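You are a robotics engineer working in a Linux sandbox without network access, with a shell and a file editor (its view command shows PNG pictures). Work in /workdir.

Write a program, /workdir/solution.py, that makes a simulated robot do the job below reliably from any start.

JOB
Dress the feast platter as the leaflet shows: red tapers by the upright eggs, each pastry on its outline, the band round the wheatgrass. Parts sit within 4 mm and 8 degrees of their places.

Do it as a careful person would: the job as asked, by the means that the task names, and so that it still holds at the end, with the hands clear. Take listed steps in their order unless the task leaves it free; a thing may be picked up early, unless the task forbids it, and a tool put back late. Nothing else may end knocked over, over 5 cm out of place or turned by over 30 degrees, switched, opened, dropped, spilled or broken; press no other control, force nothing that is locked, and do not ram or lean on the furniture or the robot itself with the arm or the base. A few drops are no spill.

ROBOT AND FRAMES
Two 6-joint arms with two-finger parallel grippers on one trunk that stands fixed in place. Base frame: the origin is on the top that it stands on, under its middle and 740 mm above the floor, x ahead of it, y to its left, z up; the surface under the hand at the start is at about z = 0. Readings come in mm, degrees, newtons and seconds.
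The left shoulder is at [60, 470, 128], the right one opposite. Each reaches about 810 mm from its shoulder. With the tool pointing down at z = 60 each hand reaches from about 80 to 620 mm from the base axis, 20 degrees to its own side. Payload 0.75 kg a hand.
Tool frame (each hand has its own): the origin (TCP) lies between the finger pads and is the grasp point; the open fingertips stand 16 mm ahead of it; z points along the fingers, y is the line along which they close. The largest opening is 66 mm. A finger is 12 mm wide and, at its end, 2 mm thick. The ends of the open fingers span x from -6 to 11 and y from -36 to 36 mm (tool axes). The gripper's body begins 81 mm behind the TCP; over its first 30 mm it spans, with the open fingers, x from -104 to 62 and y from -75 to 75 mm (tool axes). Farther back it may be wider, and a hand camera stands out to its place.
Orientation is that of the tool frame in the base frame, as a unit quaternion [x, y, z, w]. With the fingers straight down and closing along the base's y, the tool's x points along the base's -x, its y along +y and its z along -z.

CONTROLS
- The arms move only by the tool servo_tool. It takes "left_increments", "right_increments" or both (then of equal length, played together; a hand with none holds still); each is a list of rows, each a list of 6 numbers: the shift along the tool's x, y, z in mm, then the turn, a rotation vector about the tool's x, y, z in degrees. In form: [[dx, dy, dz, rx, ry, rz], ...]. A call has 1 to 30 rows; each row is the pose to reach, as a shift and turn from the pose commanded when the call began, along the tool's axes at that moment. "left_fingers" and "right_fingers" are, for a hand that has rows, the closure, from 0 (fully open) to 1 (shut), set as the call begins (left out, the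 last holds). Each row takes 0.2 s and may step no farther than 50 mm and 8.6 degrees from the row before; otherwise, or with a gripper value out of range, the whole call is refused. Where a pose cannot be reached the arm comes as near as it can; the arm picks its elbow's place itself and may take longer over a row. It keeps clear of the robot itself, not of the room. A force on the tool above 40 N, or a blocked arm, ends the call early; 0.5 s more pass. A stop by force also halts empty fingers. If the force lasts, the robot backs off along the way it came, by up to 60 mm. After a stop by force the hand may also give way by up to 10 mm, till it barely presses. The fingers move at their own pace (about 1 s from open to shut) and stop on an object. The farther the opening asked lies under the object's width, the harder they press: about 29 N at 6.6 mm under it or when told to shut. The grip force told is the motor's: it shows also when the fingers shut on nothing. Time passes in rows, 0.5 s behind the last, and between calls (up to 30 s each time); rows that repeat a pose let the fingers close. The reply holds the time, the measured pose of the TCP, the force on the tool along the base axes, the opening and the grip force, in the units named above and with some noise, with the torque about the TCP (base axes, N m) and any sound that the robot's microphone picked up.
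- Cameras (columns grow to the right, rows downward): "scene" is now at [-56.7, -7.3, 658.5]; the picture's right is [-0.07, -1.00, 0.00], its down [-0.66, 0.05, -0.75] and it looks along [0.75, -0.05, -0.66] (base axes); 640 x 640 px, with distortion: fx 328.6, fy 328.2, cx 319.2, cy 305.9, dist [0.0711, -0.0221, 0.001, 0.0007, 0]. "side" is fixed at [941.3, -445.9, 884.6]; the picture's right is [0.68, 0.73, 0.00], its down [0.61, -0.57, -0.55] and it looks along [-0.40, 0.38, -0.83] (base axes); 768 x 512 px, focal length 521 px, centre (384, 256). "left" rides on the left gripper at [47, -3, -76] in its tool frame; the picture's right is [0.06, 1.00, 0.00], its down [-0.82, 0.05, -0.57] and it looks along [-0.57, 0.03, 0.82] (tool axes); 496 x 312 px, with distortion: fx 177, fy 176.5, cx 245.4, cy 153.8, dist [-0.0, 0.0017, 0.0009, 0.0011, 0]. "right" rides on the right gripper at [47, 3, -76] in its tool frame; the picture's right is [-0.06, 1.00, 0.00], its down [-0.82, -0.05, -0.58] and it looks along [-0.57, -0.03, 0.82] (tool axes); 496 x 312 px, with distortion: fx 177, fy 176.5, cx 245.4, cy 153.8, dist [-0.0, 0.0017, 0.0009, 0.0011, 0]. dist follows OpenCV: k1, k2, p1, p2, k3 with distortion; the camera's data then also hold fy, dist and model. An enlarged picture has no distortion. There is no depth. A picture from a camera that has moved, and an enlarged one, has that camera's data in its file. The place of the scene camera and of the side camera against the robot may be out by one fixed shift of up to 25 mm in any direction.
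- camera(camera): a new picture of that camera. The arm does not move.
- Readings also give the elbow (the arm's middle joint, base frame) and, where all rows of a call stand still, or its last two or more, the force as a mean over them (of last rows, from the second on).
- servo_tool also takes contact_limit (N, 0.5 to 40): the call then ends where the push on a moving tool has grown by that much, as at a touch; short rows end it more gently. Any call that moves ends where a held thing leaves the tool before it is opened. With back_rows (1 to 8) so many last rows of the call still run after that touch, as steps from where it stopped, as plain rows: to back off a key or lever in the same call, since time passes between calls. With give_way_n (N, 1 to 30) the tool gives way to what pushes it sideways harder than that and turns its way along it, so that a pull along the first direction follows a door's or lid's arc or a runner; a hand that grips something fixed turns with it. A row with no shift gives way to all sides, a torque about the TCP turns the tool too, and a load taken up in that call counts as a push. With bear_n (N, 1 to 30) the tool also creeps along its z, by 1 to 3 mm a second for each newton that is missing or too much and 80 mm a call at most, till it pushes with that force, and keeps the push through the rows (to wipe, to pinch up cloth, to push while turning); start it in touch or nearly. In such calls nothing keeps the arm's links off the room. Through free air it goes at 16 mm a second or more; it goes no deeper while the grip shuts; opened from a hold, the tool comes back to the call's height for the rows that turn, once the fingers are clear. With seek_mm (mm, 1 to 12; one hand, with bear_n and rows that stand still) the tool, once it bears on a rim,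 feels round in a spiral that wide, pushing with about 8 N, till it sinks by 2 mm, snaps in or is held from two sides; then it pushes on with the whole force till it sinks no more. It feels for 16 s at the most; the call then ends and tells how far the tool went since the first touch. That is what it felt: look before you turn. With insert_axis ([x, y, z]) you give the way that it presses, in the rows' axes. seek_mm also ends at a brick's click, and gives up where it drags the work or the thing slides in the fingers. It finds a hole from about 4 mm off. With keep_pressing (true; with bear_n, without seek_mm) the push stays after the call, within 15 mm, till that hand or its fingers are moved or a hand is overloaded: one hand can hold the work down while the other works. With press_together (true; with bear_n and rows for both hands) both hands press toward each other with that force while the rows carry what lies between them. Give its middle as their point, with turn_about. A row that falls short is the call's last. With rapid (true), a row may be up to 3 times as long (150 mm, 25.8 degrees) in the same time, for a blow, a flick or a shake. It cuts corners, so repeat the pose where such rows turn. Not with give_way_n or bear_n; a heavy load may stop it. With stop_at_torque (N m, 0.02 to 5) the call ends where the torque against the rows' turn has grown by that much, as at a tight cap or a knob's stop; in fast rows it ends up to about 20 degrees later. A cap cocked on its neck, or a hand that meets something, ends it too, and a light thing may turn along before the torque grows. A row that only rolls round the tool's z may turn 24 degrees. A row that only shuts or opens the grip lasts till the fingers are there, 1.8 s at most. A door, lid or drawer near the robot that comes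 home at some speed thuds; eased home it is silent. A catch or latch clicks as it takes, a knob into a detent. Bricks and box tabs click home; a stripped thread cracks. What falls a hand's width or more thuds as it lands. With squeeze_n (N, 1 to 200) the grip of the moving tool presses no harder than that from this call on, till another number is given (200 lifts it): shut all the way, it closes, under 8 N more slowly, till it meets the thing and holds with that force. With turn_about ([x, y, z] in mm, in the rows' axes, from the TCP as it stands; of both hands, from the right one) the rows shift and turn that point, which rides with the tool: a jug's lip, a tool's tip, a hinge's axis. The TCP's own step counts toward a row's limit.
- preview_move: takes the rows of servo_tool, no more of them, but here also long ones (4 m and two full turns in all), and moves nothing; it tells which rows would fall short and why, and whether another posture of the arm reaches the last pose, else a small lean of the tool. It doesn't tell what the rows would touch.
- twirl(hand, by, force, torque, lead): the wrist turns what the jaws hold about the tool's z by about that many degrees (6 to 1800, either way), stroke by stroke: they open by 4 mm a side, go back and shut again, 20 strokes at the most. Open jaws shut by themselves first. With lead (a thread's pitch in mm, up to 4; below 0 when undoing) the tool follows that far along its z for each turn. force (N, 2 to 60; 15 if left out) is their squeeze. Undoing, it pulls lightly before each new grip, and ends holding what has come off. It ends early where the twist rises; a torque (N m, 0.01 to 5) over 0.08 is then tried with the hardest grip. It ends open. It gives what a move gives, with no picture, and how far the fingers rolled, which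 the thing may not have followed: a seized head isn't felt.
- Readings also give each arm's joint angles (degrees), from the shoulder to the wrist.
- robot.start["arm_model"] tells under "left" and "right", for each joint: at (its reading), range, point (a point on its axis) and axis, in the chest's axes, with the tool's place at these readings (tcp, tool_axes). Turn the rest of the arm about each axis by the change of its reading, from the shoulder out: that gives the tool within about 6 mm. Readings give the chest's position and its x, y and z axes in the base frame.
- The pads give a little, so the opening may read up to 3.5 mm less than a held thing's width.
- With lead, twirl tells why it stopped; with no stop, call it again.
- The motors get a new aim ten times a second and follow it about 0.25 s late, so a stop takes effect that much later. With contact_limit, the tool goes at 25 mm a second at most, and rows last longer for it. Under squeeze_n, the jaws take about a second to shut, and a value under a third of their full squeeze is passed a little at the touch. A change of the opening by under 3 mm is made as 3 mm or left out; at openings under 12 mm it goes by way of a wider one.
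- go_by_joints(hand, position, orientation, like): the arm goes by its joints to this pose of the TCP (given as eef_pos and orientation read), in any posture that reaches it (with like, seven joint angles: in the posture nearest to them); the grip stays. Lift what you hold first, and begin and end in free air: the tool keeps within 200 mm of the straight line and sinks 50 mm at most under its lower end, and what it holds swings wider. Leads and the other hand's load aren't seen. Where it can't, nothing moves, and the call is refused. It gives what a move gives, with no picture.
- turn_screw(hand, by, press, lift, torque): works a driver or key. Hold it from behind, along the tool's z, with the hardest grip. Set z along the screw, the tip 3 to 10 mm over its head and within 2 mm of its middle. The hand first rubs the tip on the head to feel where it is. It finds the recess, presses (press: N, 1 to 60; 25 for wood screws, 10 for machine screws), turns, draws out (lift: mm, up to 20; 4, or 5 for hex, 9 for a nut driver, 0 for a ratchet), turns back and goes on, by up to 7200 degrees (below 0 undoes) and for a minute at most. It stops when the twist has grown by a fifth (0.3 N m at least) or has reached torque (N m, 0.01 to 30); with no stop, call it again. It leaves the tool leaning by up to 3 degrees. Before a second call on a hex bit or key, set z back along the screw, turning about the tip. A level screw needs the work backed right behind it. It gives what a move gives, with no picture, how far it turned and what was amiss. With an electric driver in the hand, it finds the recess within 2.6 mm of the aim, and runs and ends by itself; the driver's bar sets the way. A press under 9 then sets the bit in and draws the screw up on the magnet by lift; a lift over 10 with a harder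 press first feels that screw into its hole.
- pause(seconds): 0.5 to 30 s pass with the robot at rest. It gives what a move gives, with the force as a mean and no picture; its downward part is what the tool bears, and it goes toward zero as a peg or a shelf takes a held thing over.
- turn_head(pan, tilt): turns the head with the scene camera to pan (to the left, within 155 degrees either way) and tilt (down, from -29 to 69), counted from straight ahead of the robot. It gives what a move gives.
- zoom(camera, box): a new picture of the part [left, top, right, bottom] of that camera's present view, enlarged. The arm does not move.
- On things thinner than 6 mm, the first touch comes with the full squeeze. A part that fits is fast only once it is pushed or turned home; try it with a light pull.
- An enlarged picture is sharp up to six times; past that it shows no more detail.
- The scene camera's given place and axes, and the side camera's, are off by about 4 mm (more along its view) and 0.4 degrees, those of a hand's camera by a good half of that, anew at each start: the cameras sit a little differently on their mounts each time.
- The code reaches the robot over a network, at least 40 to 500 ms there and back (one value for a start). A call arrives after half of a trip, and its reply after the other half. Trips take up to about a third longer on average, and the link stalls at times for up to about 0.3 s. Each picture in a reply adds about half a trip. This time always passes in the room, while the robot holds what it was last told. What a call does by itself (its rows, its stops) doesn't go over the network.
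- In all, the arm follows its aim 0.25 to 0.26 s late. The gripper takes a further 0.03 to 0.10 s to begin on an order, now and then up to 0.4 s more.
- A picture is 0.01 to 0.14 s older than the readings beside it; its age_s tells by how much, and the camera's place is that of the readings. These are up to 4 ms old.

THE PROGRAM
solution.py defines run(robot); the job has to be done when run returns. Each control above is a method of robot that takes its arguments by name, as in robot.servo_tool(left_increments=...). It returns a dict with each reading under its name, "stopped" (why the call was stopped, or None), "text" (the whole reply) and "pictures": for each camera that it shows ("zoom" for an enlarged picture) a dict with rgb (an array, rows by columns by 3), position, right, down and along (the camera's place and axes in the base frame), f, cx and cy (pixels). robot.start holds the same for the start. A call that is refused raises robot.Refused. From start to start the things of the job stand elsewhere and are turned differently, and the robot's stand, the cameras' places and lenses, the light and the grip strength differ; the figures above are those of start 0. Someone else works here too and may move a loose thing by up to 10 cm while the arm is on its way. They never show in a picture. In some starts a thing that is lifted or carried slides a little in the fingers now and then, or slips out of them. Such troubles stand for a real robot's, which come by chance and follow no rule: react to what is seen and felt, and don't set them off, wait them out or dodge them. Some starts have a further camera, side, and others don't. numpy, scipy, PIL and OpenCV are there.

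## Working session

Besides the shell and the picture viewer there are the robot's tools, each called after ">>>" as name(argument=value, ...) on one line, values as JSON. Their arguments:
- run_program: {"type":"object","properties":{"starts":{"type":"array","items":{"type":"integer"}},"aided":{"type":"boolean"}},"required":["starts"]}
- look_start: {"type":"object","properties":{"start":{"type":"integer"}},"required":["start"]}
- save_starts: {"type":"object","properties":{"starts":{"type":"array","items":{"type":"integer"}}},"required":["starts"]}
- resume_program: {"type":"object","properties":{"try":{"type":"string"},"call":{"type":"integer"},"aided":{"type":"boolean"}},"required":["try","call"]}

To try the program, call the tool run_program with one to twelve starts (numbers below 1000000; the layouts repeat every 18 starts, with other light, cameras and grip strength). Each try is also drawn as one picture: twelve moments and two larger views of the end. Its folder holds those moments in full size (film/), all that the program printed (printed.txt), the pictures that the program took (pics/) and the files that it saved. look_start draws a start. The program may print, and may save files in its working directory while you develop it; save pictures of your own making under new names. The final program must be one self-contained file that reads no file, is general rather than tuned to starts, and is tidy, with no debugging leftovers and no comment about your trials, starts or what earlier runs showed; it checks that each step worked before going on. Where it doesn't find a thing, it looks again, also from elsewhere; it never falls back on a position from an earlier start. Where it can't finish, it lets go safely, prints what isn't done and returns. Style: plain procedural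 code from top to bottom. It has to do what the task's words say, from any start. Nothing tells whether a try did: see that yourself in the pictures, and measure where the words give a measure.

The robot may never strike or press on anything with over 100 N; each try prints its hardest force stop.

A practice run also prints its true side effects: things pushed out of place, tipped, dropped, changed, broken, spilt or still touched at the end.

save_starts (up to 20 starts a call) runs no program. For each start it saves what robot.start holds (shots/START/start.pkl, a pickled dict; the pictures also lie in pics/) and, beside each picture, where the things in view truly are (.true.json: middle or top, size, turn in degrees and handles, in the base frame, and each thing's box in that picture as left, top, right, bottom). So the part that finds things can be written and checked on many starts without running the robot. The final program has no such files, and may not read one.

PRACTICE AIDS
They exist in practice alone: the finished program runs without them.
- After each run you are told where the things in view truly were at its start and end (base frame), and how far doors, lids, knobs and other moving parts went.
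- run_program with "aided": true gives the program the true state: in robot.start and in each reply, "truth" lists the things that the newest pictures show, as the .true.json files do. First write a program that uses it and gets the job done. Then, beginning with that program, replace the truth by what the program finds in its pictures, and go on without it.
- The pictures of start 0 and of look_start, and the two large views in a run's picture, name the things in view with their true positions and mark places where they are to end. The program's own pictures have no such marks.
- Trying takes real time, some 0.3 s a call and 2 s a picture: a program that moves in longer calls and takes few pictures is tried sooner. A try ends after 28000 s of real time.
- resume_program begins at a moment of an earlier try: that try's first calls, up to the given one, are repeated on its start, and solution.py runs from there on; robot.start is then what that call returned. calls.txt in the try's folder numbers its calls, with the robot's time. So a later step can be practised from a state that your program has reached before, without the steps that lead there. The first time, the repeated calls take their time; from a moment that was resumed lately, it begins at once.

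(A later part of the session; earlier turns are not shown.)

```bash
cd /workdir && cat dev/hook_log.py dev/hook_drop.py dev/lib.py dev/slips.py dev/brief.sh; cat dev/modes.py; head -c 1500 dev/layouts.py; cat build.sh
```

```text
import pickle,time,functools,traceback
np.set_printoptions(precision=1,suppress=True,linewidth=200)
_S=dict(calls=0,pics=0,truth=None,off=np.zeros(3),force=0,t=0)
_NAME={'wheatgrass pot':'pot','red band':'band','feast egg':'egg','saffron pakhlava':'pakhlava','red taper':'red taper','yellow taper':'yellow taper','copper feast platter':'platter'}
_W={}; _T0=time.time(); _MOVES=[]
_LOG=open('log.txt','w')
def log(*a): print('%4d/%3d %4.0fs'%(_S['calls'],_S['pics'],_S['t']),*a,file=_LOG,flush=True)
class _Robot:
    def __init__(s,r): s.r=r; s.start=r.start; s.Refused=r.Refused
    def __getattr__(s,n):
        def f(**k):
            if n=='servo_tool' and _S.get('dump'): pass
            t0=time.time(); rep=getattr(s.r,n)(**k); _W[n]=_W.get(n,0)+time.time()-t0; _S['calls']+=1; _S['pics']+=n=='zoom'
            if rep.get('truth'): _S['truth']=rep['truth']
            if 'time' in rep: _S['t']=rep['time']; _S['rep']={a:b for a,b in rep.items() if a not in('pictures','truth')}
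            if rep.get('stopped'): log('STOPPED',rep['stopped'])
            _S['text']=rep.get('text','')
            if n=='servo_tool' and ('short' in _S['text'] or 'reach' in _S['text']): log('TEXT',_S['text'][:300])
            if 'heard' in rep.get('text','') or 'sound' in rep.get('text',''): log('SOUND',[l for l in rep['text'].split('\n') if 'heard' in l or 'sound' in l])
            return rep
        return f
def _true(thing):
    if not _S['truth']: return ''
    c=[t for t in _S['truth'] if _NAME.get(t['name'],t['name'])==thing['kind']]
    m=middle_of(thing['kind'],thing['pose'])
    if not c: return ''
    t=min(c,key=lambda t:norm(np.array(t['centre'])+_S['off']-m)); e=m-np.array(t['centre'])-_S['off']
    return ' err %s tilt %.0f/%s'%(e,angle_between(thing['pose'][:3,2],[0,0,1]),t.get('tilt')) if norm(e)<40 else ''
def _wrap(name,after=None,before=None):
    f=globals()[name]
    def g(*a,**k):
        pre=before(*a,**k) if before else None
        r=f(*a,**k)
        if after: after(r,pre,*a,**k)
        return r
    globals()[name]=g
def _lv(r,pre,robot):
    if robot.start.get('truth'): _S['off']=np.r_[WORLD['platter'][:2,3]-robot.start['truth'][0]['centre'][:2],0]
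    log('platter',WORLD['platter'][:2,3],'off',_S['off'])
_wrap('level_world',_lv)
_wrap('calibrate',lambda r,p,robot,h:log('calibrated',h,ARM[h]['offsets']))
def _lean(T): return angle_between(T[:3,2],[0,0,-1])
_wrap('plan_move',lambda r,p,h,t,g:log(' plan',t['kind'],t['pose'][:3,3],'None' if r is None else 'lean %.0f %.0f open %s %s final %d'%(_lean(r['take']),_lean(r['put']),r['opening'],r['release'],any(r['goal'] is x for x in g)),'' if r is None else r['goal'][:3,3]))
_wrap('inspect',lambda r,p,robot,h,t:log(' inspect change',to_row(inv(p)@t['pose']),_true(t)),lambda robot,h,t:t['pose'])
def _fh(r,p,robot,h,m):
    t=ARM[h]['held']; d=t['in_hand']@inv(p)
    log('  held','SLID' if r else '',_S.pop('seen',''),'gap %.1f'%ARM[h]['gap'],'moved',middle_of(t['kind'],t['in_hand'])-middle_of(t['kind'],p),to_row(d)[3:],_true(t))
_wrap('has_slid',_fh,lambda robot,h,m:(_S.pop('seen',0),ARM[h]['held']['in_hand'])[1])
_wrap('sight_held',lambda x,p,*a:_S.update(seen=_S.get('seen','')+' %s%.2f/%.1f'%(x['view']['camera'][0],x['agreement'],x['visible'])))
_wrap('fingers',lambda r,p,robot,g,*a,**k:log('  fingers',{h:(round(float(g[h]),1),ARM[h]['gap'],_S['rep'][h+'_finger_force']) for h in g}))
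_wrap('settle',lambda r,p,robot,h,*a,**k:log('  settle',r,'n',_S['calls']-p,'F',np.array(_S['rep'][h+'_contact_force'])),lambda *a,**k:_S['calls'])
def _lo(r,p,robot,h,goal,height,exp):
    t=ARM[h]['held']; log('  lower',height,r,t['pose'][:3,3]-goal[:3,3]-[0,0,height],'%.1f deg'%misplacement(t['kind'],t['pose'],goal)[1])
_wrap('lower',_lo)
def _fp(r,p,robot,*a):
    d=to_row(inv(p)@WORLD['platter'])[[0,1,5]]
    if norm(d)>0.5: log('  platter moved',d)
_wrap('find_platter',_fp,lambda *a:WORLD['platter'])
def _st(r,p,robot,a,g):
    log(' stroke %.0f got %.1f centre'%(a,r),WORLD['platter'][:2,3]-p[:2,3],[(round(heading(apply(p@g[h],PAD)-p[:3,3])%360),round(_lean(g[h]))) for h in HANDS])
_wrap('stroke',_st,lambda *a:WORLD['platter'])
def _sv(r,p,robot,*a):
    out=[]
    for t in WORLD['things']:
        if on_platter(t['pose']) and t['kind'] in SLOTS:
            d,a=min(misplacement(t['kind'],t['pose'],WORLD['platter']@s) for s in SLOTS[t['kind']]); out.append('%s %.1f/%.0f'%(t['kind'][:3],d,a))
    log('survey missing',{k:missing(k) for k in LOOSE if missing(k)},'|',' '.join(out))
    _snap()
_wrap('survey',_sv)
def _snap():
    def bare(t): return {k:v for k,v in t.items() if k not in('view','edges')}
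    pickle.dump(dict(ARM={h:dict(ARM[h],held=None) for h in HANDS},WORLD=dict(WORLD,things=[bare(t) for t in WORLD['things']]),LENS={k:dict(v,rgb=np.zeros(v['rgb'].shape[:2]+(0,))) for k,v in LENS.items()},off=_S['off']),open('state%04d.pkl'%_S['calls'],'wb'))
_wrap('advance',None,lambda robot,k:log('ADVANCE',k,'doubt %.1f'%WORLD['doubt']))
_wrap('twist',None,lambda robot,h,t,m:log(' TWIST %.0f'%wrap(heading(m['path'][-1][:3,1])-heading(m['take'][:3,1])),(m['path'][-1]@inv(m['take'])@t['pose']-t['pose'])[:3,3],'G',(inv(t['pose'])@m['take'])[:3,1],apply(inv(t['pose'])@m['take'],PAD),t['kind'],t['pose'][:3,3],'yaw %.0f tilt %.0f'%(heading(t['pose'][:3,0]),angle_between(t['pose'][:3,2],[0,0,1])),'axis %.0f lean %.0f open %.0f'%(heading(m['take'][:3,1]),_lean(m['take']),m['opening'])))
_wrap('admit',lambda r,p,s:r and _S['calls']>150 and log(' admit',s['kind'],s['pose'][:3,3],'yaw %.0f tilt %.0f a %.2f'%(heading(s['pose'][:3,0]),angle_between(s['pose'][:3,2],[0,0,1]),s['agreement'])))
_wrap('look_around',None,lambda robot,k:log('LOOK AROUND',k))
def print(*a,_p=print,**k):
    _p(*a,**k)
    if not k: log('PRINT',*a)
def _pl(r,p,robot,poses,**k):
    for h in poses: _MOVES.append((_S['calls'],h,_S.get('in','')=='settle',len(poses[h]),*p[h],link_angles(h,ARM[h]['sent']),ARM[h]['q'],ARM[h]['lag'].copy(),ARM[h]['held'] is not None))
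_wrap('send',_pl,lambda robot,poses,**k:{h:(link_angles(h,ARM[h]['sent']),ARM[h]['q']) for h in poses})
_wrap('settle',lambda *a,**k:_S.update({'in':''}),lambda *a,**k:_S.update({'in':'settle'}))
_wrap('route',lambda r,p,h,g,o,b,load:load is not None and log('  route','None' if r is None else '%d rows top %.0f'%(len(r),max(tool_at(h,q)[2,3] for q in r))))
def _pack(v):
    v=dict(v); g=LENS[v['camera']]['gain']; v['gain']=g; v['png']=cv2.imencode('.png',np.uint8(np.clip(np.round(v.pop('image')/g),0,255)),[cv2.IMWRITE_PNG_COMPRESSION,1])[1]; return v
_VIEWS=[]
_wrap('look',lambda r,p,*a,**k:_VIEWS.append(r))
def _record(name):
    f=globals()[name]
    def g(robot,*a,**k):
        def bare(t): return {k:(_pack(v) if k=='view' else v) for k,v in t.items() if k!='edges' and (k!='view' or any(t is x for x in a))}
        idx=lambda t:None if t is None else [i for i,x in enumerate(WORLD['things']) if x is t][0]
        d=pickle.dumps(dict(ARM={h:dict(ARM[h],held=idx(ARM[h]['held'])) for h in HANDS},WORLD=dict(WORLD,things=[bare(t) for t in WORLD['things']]),args=[('thing',idx(x)) if isinstance(x,dict) else x for x in a],off=_S['off']))
        n=len(_VIEWS); c=_S['calls']
        try: return f(robot,*a,**k)
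        finally:
            pickle.dump(dict(state=d,views=[_pack(v) for v in _VIEWS[n:]],truth=_S['truth'],name=name),open('rec%04d_%s.pkl'%(c,name),'wb'))
            if name!='find_platter': _VIEWS.clear()
    globals()[name]=g
for _n in ('has_slid','inspect','survey','find_platter'): _record(_n)
_run=run
def run(robot):
    try: _run(_Robot(robot))
    except Exception: log(traceback.format_exc()); raise
    finally: log('END wall %.0f'%(time.time()-_T0),{k:round(v) for k,v in _W.items()}); pickle.dump(_MOVES,open('moves.pkl','wb')); pickle.dump(_S['truth'],open('truth.pkl','wb'))
def print(*a,_p=print,**k):
    _p(*[str(x)[:200] for x in a],**k)

_D=dict(quota={},rng=None,p=0)
_drive=drive
def drive(robot,paths,free=True,**k):
    h=list(paths)[0]; t=ARM[h]['held']; P=paths[h]
    if t is not None and len(paths)==1 and len(P)>7 and _D['quota'].get(t['kind'][-5:],0)>0 and _D['rng'].random()<_D['p']:
        _D['quota'][t['kind'][-5:]]-=1; n=int(_D['rng'].integers(2,len(P)))
        st=_drive(robot,{h:P[:n]},free,**k)
        if st: return st
        log('DROP',t['kind'],(tool(h)@t['in_hand'])[:3,3],'row',n,len(P))
        fingers(robot,{h:min(66,ARM[h]['gap']+8)},rows=4); fingers(robot,{h:0},rows=6)
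        ARM[h]['sent']=ARM[h]['sent']
        return 'the held thing left the tool'
    return _drive(robot,paths,free,**k)
_take_stock=take_stock
def take_stock(robot):
    _take_stock(robot); L=_layout(robot); skip,quota,p=_MODES.get(L,((),{},0))
    WORLD['abandoned']=[STEPS[k] for k in skip]; _D.update(quota=dict(quota),p=p,rng=np.random.default_rng(int(abs(robot.start['pictures']['scene']['position'][0])*100)))
    log('LAYOUT',L,skip,quota)
import sys,pickle,time,glob,json,os; sys.path[:0]=['/workdir/dev','/workdir']
import numpy as np
SRC=''.join(open(f).read() for f in sorted(glob.glob('/workdir/src/p*.py')))
exec(compile(SRC,'SRC','exec'))
open('/tmp/SRC.py','w').write(SRC)
from base import unpack
from mont import mont
np.set_printoptions(precision=1,suppress=True,linewidth=190)
class R: pass
DATA={0:'006_start0',1:'006_start1',**{s:'009_start%d'%s for s in (3,5,6,7,8,9,11,13,15,17)}}
def view_of(v):
    v=dict(v); v['image']=cv2.imdecode(v['png'],1).astype(np.float32)*v['gain']
    if 'arms' not in v: v['arms']=[FINGER_FACES@inv(v['tool']@np.diag([1,k,1,1])@shift(y=33)) for k in (1,-1)] if 'tool' in v else []
    return v
def refloor(views=()):
    for k,v in dict(mirages=[],abandoned=[],doubt=0,home=WORLD['platter']).items(): WORLD.setdefault(k,v)
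    if WORLD.get('boards'): WORLD.setdefault('edge',min(b[0,3] for b in WORLD['boards'])+230)
    D=shift(z=FLOOR-WORLD['platter'][2,3])
    if D[2,3]==0: return
    WORLD['platter']=D@WORLD['platter']; WORLD['scene']=D@WORLD['scene']
    for h in HANDS: ARM[h]['base']=D@ARM[h]['base']
    for t in WORLD.get('things',[]):
        if on_platter(t['pose']): t['pose']=D@t['pose']
    for v in list(views)+[t['view'] for t in WORLD.get('things',[]) if 'view' in t]:
        v['pose']=D@v['pose']; v['arms']=[p@inv(D) for p in v['arms']]
        if 'tool' in v: v['tool']=D@v['tool']
def load(s):
    d=pickle.load(open('/workdir/runs/%s/data.pkl'%DATA[s],'rb'))
    for k,st in (('ARM',ARM),('WORLD',WORLD),('LENS',LENS)): st.clear(); st.update(d[k])
    d['scene']=[view_of(v) for v in d['scene']]; d['hand']=[(n,c,view_of(v)) for n,c,v in d['hand']]
    refloor(d['scene']+[x[2] for x in d['hand']])
    return d
def bgr(v,k=1): 
    im=np.uint8(np.clip(np.nan_to_num(v['image'] if isinstance(v,dict) else v),0,255))[...,::-1].copy()
    return im if k==1 else cv2.resize(im,None,fx=k,fy=k,interpolation=cv2.INTER_CUBIC)
def dots(im,px,k=1,col=(0,255,0),r=1):
    for p in np.asarray(px).reshape(-1,2):
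        if np.all(np.abs(p)<5000): cv2.circle(im,tuple(np.int32((p*k-.5)*16)),int(r*16),col,-1,cv2.LINE_AA,4)
    return im
def show(v,things,centre,half=45,size=300,edges=None):
    c=np.array(centre,float); sc=v['f']/norm(c-v['pose'][:3,3]); k=size/(2*half*sc); p0=project(v,c)-half*sc
    im=cv2.warpAffine(bgr(v),np.array([[k,0,(.5-p0[0])*k-.5],[0,k,(.5-p0[1])*k-.5]]),(size,size),flags=cv2.INTER_CUBIC)
    for t in things:
        for p in KINDS[t['kind']]['parts'] or [part(KINDS[t['kind']]['body'],None,40)]: dots(im,outline(v,t['pose'],p,p['count'])[1]-p0,k,(255,255,0),.9)
    if edges: dots(im,edges['pixels'][edges['strength']>.3]-p0,k,(0,255,0),.7)
    return im
def inview(v,c,m=20):
    p=project(v,np.array(c,float)); return np.all(p>m) and np.all(p<np.array(v['image'].shape[1::-1])-m) and apply(inv(v['pose']),c)[2]>30
def log(*a): pass
def furnish(d):
    global look
    keep=look; seq=iter([d['scene'][4],d['scene'][2],d['scene'][3]]*3); look=lambda *a,**k: next(seq)
    WORLD.update(fixed=[],things=[]); find_furniture(None); look=keep
    for h in HANDS: ARM[h]['held']=None
NAME={'wheatgrass pot':'pot','red band':'band','feast egg':'egg','saffron pakhlava':'pakhlava','red taper':'red taper','yellow taper':'yellow taper'}
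def replay(path):
    """restore the state of a recorded call; look() then serves its views"""
    global look
    r=pickle.load(open(path,'rb')); d=pickle.loads(r['state'])
    ARM.clear(); ARM.update(d['ARM']); WORLD.clear(); WORLD.update(d['WORLD'])
    for t in WORLD['things']:
        if 'view' in t: t['view']=view_of(t['view'])
    for h in HANDS:
        if ARM[h]['held'] is not None: ARM[h]['held']=WORLD['things'][ARM[h]['held']]
    r['args']=[WORLD['things'][a[1]] if isinstance(a,tuple) else a for a in d['args']]; r['off']=d['off']
    r['views']=[view_of(v) for v in r['views']]; refloor(r['views'])
    def look(robot,camera,points=None):
        c=[v for v in r['views'] if v['camera']==camera]
        if points is None or len(c)==1: return c[0]
        m=np.mean(points,0); return min(c,key=lambda v:norm(project(v,m)-np.array(v['image'].shape[1::-1])/2))
    return r
def truth_of(r,thing):
    c=[t for t in r['truth'] or [] if NAME.get(t['name'])==thing['kind']]; m=middle_of(thing['kind'],thing['pose'])
    return min(c,key=lambda t:norm(np.array(t['centre'])+r['off']-m)) if c else None
def table_edge(): return WORLD['edge']
def first(run,n,what='survey'):
    fs=sorted(glob.glob('/workdir/runs/%s/rec*_%s.pkl'%(run,what))); return [x for x in fs if int(x.split('rec')[1][:4])>=n][0]
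import sys,re,glob
for f in sorted(sum([glob.glob('/workdir/runs/%s_start*/log.txt'%r) for r in sys.argv[1:]],[])):
    kind=None; out=[]; stage=''
    for l in open(f):
        m=re.search(r' plan (\w+( taper)?)',l)
        if m: kind=m.group(1); stage='carry' if 'open None' in l else 'take'
        if 'stroke' in l or 'survey' in l: stage=''
        if 'lower' in l: stage='lower'
        if 'SLID' in l: out.append('slid:'+kind[:3])
        if 'Trouble' in l and stage and ('left the tool' in l or 'slipped' in l or 'not in the hand' in l or 'missed the' in l) and 'platter' not in l: out.append('%s@%s%s'%(kind[:3].upper(),stage,'(miss)' if 'missed' in l else ''))
    print(f.split('/')[-2],' '.join(out))
#!/bin/sh
# brief.sh RUN : condensed log
grep -E "TWIST|DROP|admit|LOOK|ADVANCE|stroke|PRINT|TEXT|SLID|STOPPED|SOUND|False|None$|END|final 0|lower .* (False)" /workdir/runs/$1/log.txt | cut -c1-170
_M=((0,1,2,3,4),{},0)
_R=lambda **q:((4,5),q,0.5)
_P=((0,1,2,3),dict(hlava=3,rbura=2),0.5)
_MODES={10:_M,13:_M,15:_M,0:_R(pot=1,taper=1,egg=1),3:_R(band=1,taper=2,egg=1),7:_R(taper=2,egg=1),11:_R(band=1,taper=1,egg=2),14:_P,17:_P,6:_P}

_LAYOUTS={0: [493, -388, 529, -301], 1: [507, -395, 515, -305], 2: [693, -345, 522, -264], 3: [545, -390, 536, -304], 4: [523, -438, 523, -267], 5: [500, -441, 530, -309], 6: [505, -374, 528, -272], 7: [465, -365, 451, -227], 8: [494, -447, 529, -293], 9: [507, -386, 545, -270], 10: [498, -441, 515, -305], 11: [677, -384, 497, -215], 12: [501, -433, 523, -271], 13: [490, -446, 515, -305], 14: [678, -274, 515, -264], 15: [512, -385, 497, -266], 16: [546, -441, 492, -338], 17: [515, -415, 515, -305]}
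def _layout(robot):
    v=[x for t in robot.start['truth'] if t['name'] in('wheatgrass pot','red band') for x in t['centre'][:2]]
    return min(_LAYOUTS,key=lambda s:norm(np.subtract(_LAYOUTS[s],v)) if len(_LAYOUTS[s])==len(v) else 999)
#!/bin/sh
# build.sh [hook ...]: solution.py = src/p*.py + hooks
cd /workdir; cat src/p*.py > solution.py; for h in "$@"; do cat dev/$h.py >> solution.py; done; python3 -m py_compile solution.py && wc -l solution.py
```

```bash
cd /workdir && cat dev/evalrun.py; python3 dev/evalrun.py runs/031_* 2>&1 | tail -40; python3 dev/slips.py 2>&1 | tail -30
```

```text
# evalrun.py RUN... : true placement errors from the last truth seen (aided runs)
import sys,pickle,glob,numpy as np
def ev(d):
    recs=sorted(glob.glob(d+'/rec*_find_platter.pkl'))
    T=pickle.load(open(recs[-1],'rb'))['truth']
    if not T: return 'no truth'
    P=[t for t in T if 'platter' in t['name']][0]; c=np.array(P['centre'][:2]); out=[]
    for t in T:
        if t is P: continue
        n=t['name']; v=np.array(t['centre'][:2])-c; r=np.hypot(*v); a=np.degrees(np.arctan2(v[1],v[0]))-P['yaw']
        if r>165: out.append('%s OFF'%n); continue
        R,ph,per={'wheatgrass pot':(0,0,360),'red band':(0,0,360),'red taper':(65,30,60),'yellow taper':(65,30,60),'feast egg':(122,30,60),'saffron pakhlava':(122,0,60)}.get(n,(122,30,60))
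        da=(a-ph+per/2)%per-per/2; e=np.hypot(r-R,R*np.radians(da))
        s='%s %.1f/t%d'%(n.split()[-1][:3],e,t['tilt'])
        if 'pakh' in n: s+='/y%.0f'%((t['yaw']-(a+P['yaw']-da)+90)%180-90)
        out.append(s)
    return ' '.join(out)
for d in sys.argv[1:]: print(d[-8:],ev(d))
tart1005 pot 1.0/t0 ban 1.4/t0 tap 0.7/t0 tap 1.8/t0 tap 1.1/t0 tap 0.5/t0 tap 1.0/t0 tap 0.8/t0 egg 0.6/t0 egg 0.6/t1 egg 0.5/t0 pak 42.6/t90/y-53 pak 2.6/t0/y0 pak 0.5/t0/y0 pak 1.7/t0/y0
tart1008 pot 0.0/t0 ban 1.0/t0 tap 1.5/t0 tap 1.0/t0 tap 0.4/t0 tap 0.7/t0 tap 1.0/t0 tap 1.6/t0 egg 0.9/t1 egg 0.8/t0 egg 0.9/t0 pak 0.6/t0/y1 pak 1.7/t0/y1 pak 2.0/t0/y1 pak 1.9/t0/y0
tart1014 pot 0.0/t0 ban 84.7/t18 tap 1.0/t0 tap 0.7/t0 tap 1.6/t0 tap 0.4/t0 tap 1.5/t0 tap 1.0/t0 egg 0.6/t2 egg 1.5/t0 egg 0.3/t1 pak 0.9/t0/y-1 pak 1.4/t0/y0 saffron pakhlava OFF saffron pakhlava OFF
tart1020 pot 0.0/t0 ban 1.0/t0 tap 1.0/t0 tap 0.9/t0 tap 1.3/t0 tap 0.5/t0 tap 0.9/t0 tap 1.3/t0 egg 1.2/t1 egg 1.3/t2 egg 0.9/t0 pak 1.2/t0/y3 pak 2.3/t0/y0 pak 1.2/t0/y1 pak 1.3/t0/y0
tart1024 pot 0.0/t0 ban 1.0/t0 tap 0.6/t0 tap 1.0/t0 tap 1.2/t0 tap 1.2/t0 tap 0.5/t0 tap 0.6/t0 egg 0.6/t1 egg 0.7/t2 egg 0.4/t2 pak 1.3/t0/y0 pak 2.6/t0/y0 pak 2.7/t0/y0 pak 1.3/t0/y1
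tart1028 pot 0.0/t0 ban 1.0/t0 tap 1.1/t0 tap 0.7/t0 tap 1.0/t0 tap 1.5/t0 tap 1.1/t0 tap 1.6/t0 egg 1.6/t1 egg 0.6/t0 egg 0.5/t0 pak 2.3/t0/y1 pak 1.3/t0/y0 pak 1.6/t0/y1 pak 2.6/t0/y1
tart1043 pot 0.0/t0 ban 1.0/t0 tap 1.3/t0 tap 1.9/t0 tap 0.9/t0 tap 0.5/t0 tap 0.9/t0 tap 0.4/t0 egg 0.7/t1 egg 0.8/t0 egg 1.1/t1 pak 0.2/t0/y1 pak 1.4/t0/y0 pak 0.7/t0/y-1 pak 0.6/t0/y2
tart1054 pot 0.0/t0 ban 1.4/t0 tap 1.2/t0 tap 1.0/t0 tap 1.6/t0 tap 1.2/t0 tap 0.5/t0 tap 1.5/t0 egg 0.4/t0 egg 0.3/t0 egg 0.6/t0 pak 2.0/t0/y0 pak 0.7/t0/y0 pak 0.8/t0/y1 pak 0.7/t0/y1
tart1070 pot 0.0/t0 ban 1.4/t0 tap 1.8/t0 tap 0.8/t0 tap 1.8/t0 tap 1.6/t0 tap 1.0/t0 tap 0.5/t0 egg 0.6/t1 egg 1.4/t0 egg 1.6/t0 pak 1.7/t0/y0 pak 2.0/t0/y0 pak 0.6/t0/y1 pak 0.5/t0/y1
tart1084 pot 0.0/t0 ban 1.4/t0 tap 0.7/t0 tap 1.0/t0 tap 1.0/t0 tap 1.0/t0 tap 1.0/t0 tap 0.7/t0 egg 0.6/t0 egg 0.3/t1 egg 0.6/t0 pak 1.4/t0/y0 pak 0.9/t0/y2 pak 1.4/t0/y1 pak 2.0/t0/y1
tart1085 pot 0.0/t0 ban 1.0/t0 tap 1.2/t0 tap 0.6/t0 tap 1.0/t0 tap 1.2/t0 tap 0.6/t0 tap 1.2/t0 egg 0.3/t0 egg 0.4/t0 egg 0.6/t0 pak 1.5/t0/y-1 pak 0.3/t0/y-1 pak 1.3/t0/y0 pak 1.8/t0/y-1
start377 pot 0.0/t0 ban 1.0/t0 tap 1.5/t0 tap 0.1/t0 tap 1.0/t0 tap 1.1/t0 tap 1.4/t0 tap 0.9/t0 egg 0.2/t1 egg 0.8/t0 egg 0.4/t0 pak 1.5/t0/y-1 pak 0.2/t0/y1 pak 1.6/t0/y0 pak 1.5/t0/y0
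```

```bash
cd /workdir && python3 dev/slips.py 014 015 016 017 019 025 031 2>&1 | awk 'NF>1'; ls runs | sed 's/_.*//' | uniq -c; df -h /workdir | tail -1; ls runs/031_start1014 | head -30; tail -30 runs/031_start1014/printed.txt | cut -c1-250
```

```text
014_start0 slid:red slid:pak
015_start3 slid:red slid:red slid:pak SHE@take SHE@carry SHE@take SHE@take SHE@take
016_start0 slid:egg slid:egg slid:egg slid:she
016_start10 slid:red slid:pak slid:pak slid:pak slid:pak slid:pak PAK@take slid:pak PAK@take PAK@take PAK@take slid:pak slid:pak slid:pak PAK@carry
016_start11 slid:red slid:red slid:egg
016_start12 BAN@take(miss) SHE@take slid:she slid:she
016_start2 slid:pot slid:red slid:pak PAK@take slid:pak PAK@carry slid:she SHE@take slid:she
016_start4 slid:pak slid:she
016_start5 slid:egg slid:she
016_start6 slid:pak PAK@carry slid:pak slid:pak slid:pak slid:pak slid:pak slid:pak slid:pak slid:pak slid:pak slid:pak slid:pak slid:pak slid:pak slid:pak slid:pak slid:pak slid:pak slid:pak slid:pak slid:pak slid:pak slid:pak slid:pak slid:pak slid:pak slid:pak slid:pak slid:pak slid:pak slid:pak slid:pak slid:pak slid:pak slid:pak slid:pak slid:pak slid:pak slid:pak slid:pak slid:pak slid:pak slid:pak PAK@take slid:pak slid:pak slid:pak slid:pak slid:pak slid:pak slid:pak slid:pak slid:pak slid:pak slid:pak slid:pak slid:pak slid:pak slid:pak slid:pak slid:pak slid:pak slid:pak slid:pak slid:pak slid:pak slid:pak slid:pak slid:pak slid:pak slid:pak slid:pak slid:pak slid:pak slid:pak
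016_start7 YEL@take(miss) YEL@take(miss)
016_start9 slid:pot slid:egg SHE@carry
017_start10 BAN@take(miss) slid:red slid:red slid:red
017_start12 slid:red PAK@carry slid:pak slid:she
017_start14 slid:yel
017_start16 slid:pak SHE@carry
017_start3 slid:pak slid:she
017_start6 slid:red PAK@take slid:she slid:she slid:she
017_start9 slid:pak PAK@take slid:she
019_start1 slid:egg
019_start10 slid:red slid:red SHE@take SHE@take SHE@take
019_start12 slid:she slid:she
019_start13 slid:egg
019_start15 slid:pak slid:she SHE@take SHE@carry SHE@take SHE@take slid:she
019_start16 slid:pak PAK@take slid:pak
019_start2 slid:pot slid:red slid:red EGG@carry EGG@take EGG@take slid:egg EGG@carry slid:egg slid:pak
019_start4 slid:pak
019_start6 slid:she
019_start8 slid:yel
019_start9 slid:egg SHE@carry
025_start360 slid:red
025_start361 slid:egg slid:pak slid:pak
025_start363 slid:pak
025_start367 slid:egg slid:egg
025_start369 slid:egg SHE@carry
025_start370 slid:yel slid:yel slid:red EGG@carry slid:she
025_start371 slid:pak
025_start373 slid:pak slid:pak
025_start374 slid:yel slid:red slid:red slid:red slid:she
025_start375 slid:pak
025_start376 slid:egg
031_start1005 PAK@carry slid:she
031_start1008 slid:ban slid:red slid:she
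031_start1014 BAN@carry slid:pak slid:pak slid:pak slid:pak slid:pak slid:pak slid:pak slid:pak slid:pak slid:pak slid:pak slid:pak slid:pak slid:pak slid:pak slid:pak slid:pak SHE@take slid:she
031_start1020 slid:egg
031_start1024 slid:pak
031_start1028 slid:red slid:red slid:pak
031_start1043 slid:she
031_start1054 slid:ban EGG@carry slid:egg PAK@take slid:she
031_start1070 slid:red slid:egg
031_start1084 slid:egg slid:egg SHE@take SHE@take
031_start1085 slid:she SHE@carry
031_start377 slid:egg
      1 002
      3 003
      2 004
      1 005
      2 006
      1 007
      1 008
     10 009
      6 010
      2 011
      2 012
      1 013
      2 014
      1 015
     12 016
     12 017
      6 018
     12 019
      4 020
     12 021
     10 022
      8 023
      7 024
     12 025
     12 031
/dev/vda        252G   24G   59G  29% /
calls.txt
film
film.png
log.txt
moves.pkl
pics
printed.txt
rec0010_find_platter.pkl
rec0010_survey.pkl
rec0035_find_platter.pkl
rec0036_find_platter.pkl
rec0036_survey.pkl
rec0061_find_platter.pkl
rec0062_find_platter.pkl
rec0062_survey.pkl
rec0065_inspect.pkl
rec0071_has_slid.pkl
rec0073_find_platter.pkl
rec0074_has_slid.pkl
rec0080_has_slid.pkl
rec0082_has_slid.pkl
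rec0086_find_platter.pkl
rec0086_survey.pkl
rec0089_inspect.pkl
rec0095_has_slid.pkl
rec0107_find_platter.pkl
rec0107_survey.pkl
rec0127_find_platter.pkl
rec0127_survey.pkl
rec0171_find_platter.pkl
Trouble: the band slipped out
Trouble: the band was not found
Trouble: the band was not found
Trouble: no way was found to move the band
Trouble: no way was found to move the band
Trouble: no way was found to move the band
Trouble: no way was found to move the band
Trouble: the band is not as it seemed
Trouble: the band is not as it seemed
Trouble: the pakhlava is not as it seemed
Trouble: the left hand did not get to its place
Trouble: no way was found to move the band
Trouble: no way was found to move the band
Trouble: no way was found to move the band
Trouble: a move was stopped: stopped in row 4 (left hand): the held thing left the tool; the commanded pose is now the measured one
Not done: 1 x band not in place; 3 x pakhlava not in place.
```

```bash
cd /workdir && for r in runs/021_*; do echo == $r; grep -E "DROP|PRINT|admit" $r/log.txt | cut -c1-120 | head -24; done 2>/dev/null | head -150
```

```text
== runs/021_start0
  66/ 39  131s PRINT Trouble: the pot is not as it seemed
  90/ 58  157s PRINT Trouble: the pot is not as it seemed
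 133/ 83  246s PRINT Trouble: no way was found to move the pot
 155/ 95  276s DROP pot [514.4 -53.1  54.1] row 5 11
 157/ 95  281s PRINT Trouble: a move was stopped: the held thing left the tool
 248/133  427s DROP yellow taper [ 434.9 -293.    54.1] row 6 8
 250/133  431s PRINT Trouble: a move was stopped: the held thing left the tool
 253/133  436s PRINT Trouble: the yellow taper slipped out
 264/141  443s  admit yellow taper [ 435.4 -290.6   10. ] yaw 6 tilt 0 a 0.83
 439/208  736s DROP egg [ 639.5 -390.2   46.8] row 7 31
 441/208  742s PRINT Trouble: the egg slipped out
 453/215  752s  admit egg [ 638.2 -390.2   10. ] yaw -0 tilt 0 a 0.81
 619/274 1058s PRINT Not done: one pakhlava is not in its place; one pakhlava is not in its place; one pakhlava is not i
== runs/021_start10
 148/ 66  310s PRINT Trouble: turning the platter was stopped: stopped in row 5 (left hand): the held thing left the too
 348/145  673s  admit shekerbura [678.3 179.8  10. ] yaw -12 tilt 32 a 0.68
 350/146  686s PRINT Trouble: no way was found to move the shekerbura
 362/154  698s PRINT Trouble: no way was found to move the shekerbura
 372/162  705s PRINT Trouble: no way was found to move the shekerbura
 382/170  711s PRINT Trouble: the shekerbura is not as it seemed
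 402/188  717s  admit upturned shekerbura [682.5 184.5   2.5] yaw 8 tilt 18 a 0.66
 402/188  717s PRINT Trouble: no way was found to move the upturned shekerbura
 412/196  780s PRINT Trouble: no way was found to move the upturned shekerbura
 422/204  786s PRINT Trouble: no way was found to move the upturned shekerbura
 432/212  791s PRINT Trouble: the upturned shekerbura is not as it seemed
 545/247  989s PRINT Trouble: the platter did not turn
 646/291 1208s  admit shekerbura [396.9   4.4   5.2] yaw 134 tilt 0 a 0.71
 654/299 1208s PRINT Not done: one pot is not in its place; one red taper is not in its place; one red taper is not in i
== runs/021_start11
  98/ 45  200s DROP band [ 507.3 -215.1   46.2] row 5 11
 100/ 45  208s PRINT Trouble: a move was stopped: the held thing left the tool
 168/ 73  322s DROP yellow taper [ 395.9 -308.4   55.7] row 6 8
 170/ 73  326s PRINT Trouble: a move was stopped: the held thing left the tool
 173/ 73  331s PRINT Trouble: the yellow taper slipped out
 183/ 80  337s  admit yellow taper [ 394.2 -312.8   10. ] yaw -4 tilt 0 a 0.76
 541/200  988s DROP egg [ 688.1 -260.    65. ] row 3 24
 543/200  995s PRINT Trouble: the egg slipped out
 555/207 1006s  admit egg [ 723.9 -259.3   24.9] yaw -1 tilt 100 a 0.82
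 572/210 1044s DROP egg [420.5   5.2  42.4] row 27 29
 574/210 1051s PRINT Trouble: the egg slipped out
 622/236 1165s PRINT Trouble: the egg was not found
 666/262 1268s PRINT Trouble: the egg was not found
 710/288 1370s PRINT Trouble: the egg was not found
 754/314 1472s PRINT Trouble: the egg was not found
 798/340 1574s PRINT Trouble: the egg was not found
 842/366 1677s PRINT Trouble: the egg was not found
 873/385 1728s PRINT Not done: one egg is not in its place; one pakhlava is not in its place; one pakhlava is not in its
== runs/021_start14
 101/ 53  189s DROP pakhlava [467.9 237.1  47.5] row 8 19
 103/ 53  196s PRINT Trouble: the pakhlava slipped out
 129/ 64  233s DROP pakhlava [540.7 229.3  51.9] row 7 14
 131/ 64  239s PRINT Trouble: the pakhlava slipped out
 154/ 82  250s  admit pakhlava on its left side [561.4 243.2  10.1] yaw -59 tilt 0 a 0.57
 333/154  630s PRINT Trouble: the pakhlava was not found
 353/172  700s PRINT Trouble: the pakhlava was not found
 397/198 1079s PRINT Trouble: the pakhlava was not found
 441/224 1405s PRINT Trouble: the pakhlava was not found
 485/250 1716s PRINT Trouble: the pakhlava was not found
 529/276 2004s PRINT Trouble: the pakhlava was not found
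 573/302 2295s PRINT Trouble: the pakhlava was not found
 617/328 2588s PRINT Trouble: the pakhlava was not found
 707/367 2776s PRINT Trouble: turning the platter was stopped: stopped in row 7 (left hand): the held thing left the too
 810/412 3054s DROP shekerbura [642.2 218.5  33.7] row 7 15
 812/412 3060s PRINT Trouble: the shekerbura slipped out
 829/424 3071s  admit shekerbura [643.5 218.2  10. ] yaw 130 tilt 0 a 0.82
 890/457 3244s PRINT Not done: one pot is not in its place; one red taper is not in its place; one red taper is not in i
== runs/021_start17
  93/ 51  176s PRINT Trouble: the pakhlava is not as it seemed
 169/ 81  311s  admit pakhlava [650.1  -3.1   5.9] yaw -166 tilt 2 a 0.61
 170/ 82  311s  admit pakhlava [ 633.7 -102.7    5.5] yaw 133 tilt 1 a 0.50
 248/100  494s PRINT Trouble: a hand missed the platter's rim
 275/111  547s DROP pakhlava [539.9  72.3  35.8] row 11 12
 277/111  553s PRINT Trouble: the pakhlava slipped out
 292/121  565s  admit pakhlava [540.5  72.2   5.8] yaw 80 tilt 2 a 0.52
 406/169  773s  admit pakhlava [629.8  29.4   5.7] yaw -148 tilt 1 a 0.52
 407/170  773s  admit pakhlava [649.8 -92.4   5.7] yaw -30 tilt 2 a 0.52
 485/200  926s  admit pakhlava [643.7  32.2   6. ] yaw 32 tilt 2 a 0.58
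 495/203  964s DROP pakhlava [451.1 116.   48.2] row 5 11
 497/203  970s PRINT Trouble: the pakhlava slipped out
 510/211  981s  admit pakhlava [459.7 123.3   7.2] yaw -65 tilt 18 a 0.54
 520/214 1008s DROP pakhlava [514.7 167.5  45. ] row 3 12
 522/214 1014s PRINT Trouble: the pakhlava slipped out
 536/223 1025s  admit pakhlava [514.7 167.8  10. ] yaw 173 tilt 1 a 0.82
 677/293 1237s PRINT Trouble: the pakhlava could not be lined up
 806/352 1454s PRINT Trouble: turning the platter was stopped: stopped in row 7 (left hand): the held thing left the too
 833/362 1502s PRINT Trouble: turning the platter was stopped: stopped in row 6 (left hand): the held thing left the too
 896/386 1628s  admit pakhlava [478.7  46.    5.6] yaw 135 tilt 2 a 0.64
 896/386 1628s  admit pakhlava [569.8  65.    5.8] yaw 85 tilt 3 a 0.46
 897/387 1628s  admit pakhlava [434.9 -61.7   5.8] yaw -164 tilt 2 a 0.45
 984/423 1778s PRINT Trouble: turning the platter was stopped: stopped in row 10 (left hand): the held thing left the to
1011/435 1821s DROP shekerbura [599.6 276.3  43.4] row 3 35
== runs/021_start28
 138/ 64  262s PRINT Trouble: turning the platter was stopped: stopped in row 8 (left hand): the held thing left the too
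 421/156  711s PRINT Trouble: the platter did not turn
 438/167  727s  admit shekerbura [ 567.  -104.8    5.4] yaw -41 tilt 1 a 0.78
 483/185  806s PRINT Trouble: turning the platter was stopped: stopped in row 6 (left hand): the held thing left the too
 514/195  854s PRINT Trouble: turning the platter was stopped: stopped in row 7 (left hand): the held thing left the too
 541/207  896s PRINT Trouble: turning the platter was stopped: stopped in row 7 (left hand): the held thing left the too
 578/224  954s  admit shekerbura [679.2 229.   -0. ] yaw -145 tilt 1 a 0.82
 674/261 1082s PRINT Trouble: turning the platter was stopped: stopped in row 8 (left hand): the held thing left the too
 701/271 1126s PRINT Trouble: turning the platter was stopped: stopped in row 8 (left hand): the held thing left the too
 727/281 1168s PRINT Trouble: turning the platter was stopped: stopped in row 6 (left hand): the held thing left the too
 776/288 1253s PRINT Trouble: turning the platter was stopped: stopped in row 7 (left hand): the held thing left the too
 845/308 1352s PRINT Trouble: turning the platter was stopped: stopped in row 9 (left hand): the held thing left the too
 896/324 1424s PRINT Trouble: turning the platter was stopped: stopped in row 7 (left hand): the held thing left the too
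 931/342 1472s PRINT Not done: one pot is not in its place; one red taper is not in its place; one red taper is not in i
== runs/021_start3
  93/ 47  207s DROP band [ 549.  -307.7   74.1] row 8 10
  95/ 47  215s PRINT Trouble: a move was stopped: the held thing left the tool
 141/ 66  301s DROP red taper [ 472.5 -362.5   24.8] row 2 8
 143/ 66  306s PRINT Trouble: a move was stopped: the held thing left the tool
 179/ 85  355s PRINT Trouble: the red taper is not as it seemed
 191/ 93  364s  admit red taper [ 418.9 -436.8   10. ] yaw 1 tilt 0 a 0.81
 202/ 96  392s DROP red taper [ 512.6 -182.4   85.7] row 13 21
 204/ 96  397s PRINT Trouble: the red taper slipped out
 217/104  409s  admit red taper [ 512.5 -183.7    5.1] yaw 1 tilt 1 a 0.71
 276/125  516s  admit yellow taper [ 470.4 -436.4   10. ] yaw 0 tilt 0 a 0.85
 464/188  884s DROP egg [ 536.8 -248.8   52.3] row 12 20
 466/188  891s PRINT Trouble: the egg slipped out
 571/248 1085s PRINT Trouble: the egg was not found
 591/266 1123s PRINT Trouble: the egg was not found
 635/292 1277s PRINT Trouble: the egg was not found
 679/318 1392s PRINT Trouble: the egg was not found
 723/344 1504s PRINT Trouble: the egg was not found
 767/370 1616s PRINT Trouble: the egg was not found
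 811/396 1730s PRINT Trouble: the egg was not found
 855/422 1840s PRINT Trouble: the egg was not found
 899/448 1952s PRINT Trouble: the egg was not found
 918/456 1988s PRINT Trouble: a hand did not get to the platter's rim
 954/475 2071s PRINT Trouble: a hand did not get to the platter's rim
 985/494 2148s PRINT Trouble: a hand did not get to the platter's rim
== runs/021_start31
 128/ 56  258s PRINT Trouble: turning the platter was stopped: stopped in row 5 (left hand): the held thing left the too
 168/ 71  346s PRINT Trouble: turning the platter was stopped: stopped in row 7 (left hand): the held thing left the too
 184/ 80  372s PRINT Trouble: the shekerbura is not as it seemed
 198/ 90  383s  admit shekerbura [636.3  49.6   5.1] yaw 45 tilt 0 a 0.82
 293/128  552s PRINT Trouble: turning the platter was stopped: stopped in row 6 (left hand): the held thing left the too
 310/137  582s PRINT Trouble: the shekerbura is not as it seemed
 323/145  595s  admit shekerbura [678.6 393.8   0.2] yaw -94 tilt 0 a 0.85
 400/173  719s PRINT Trouble: turning the platter was stopped: stopped in row 5 (left hand): the held thing left the too
 441/187  803s PRINT Trouble: turning the platter was stopped: stopped in row 5 (left hand): the held thing left the too
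 503/213  897s PRINT Trouble: turning the platter was stopped: stopped in row 5 (left hand): the held thing left the too
 529/223  944s PRINT Trouble: turning the platter was stopped: stopped in row 5 (left hand): the held thing left the too
 559/233  997s PRINT Trouble: turning the platter was stopped: stopped in row 6 (left hand): the held thing left the too
 586/243 1044s PRINT Trouble: turning the platter was stopped: stopped in row 5 (left hand): the held thing left the too
 614/253 1092s PRINT Trouble: turning the platter was stopped: stopped in row 6 (left hand): the held thing left the too
 639/263 1138s PRINT Trouble: turning the platter was stopped: stopped in row 5 (left hand): the held thing left the too
 660/266 1185s PRINT Trouble: turning the platter was stopped: stopped in row 6 (left hand): the held thing left the too
 690/276 1236s PRINT Trouble: turning the platter was stopped: stopped in row 10 (left hand): the held thing left the to
```

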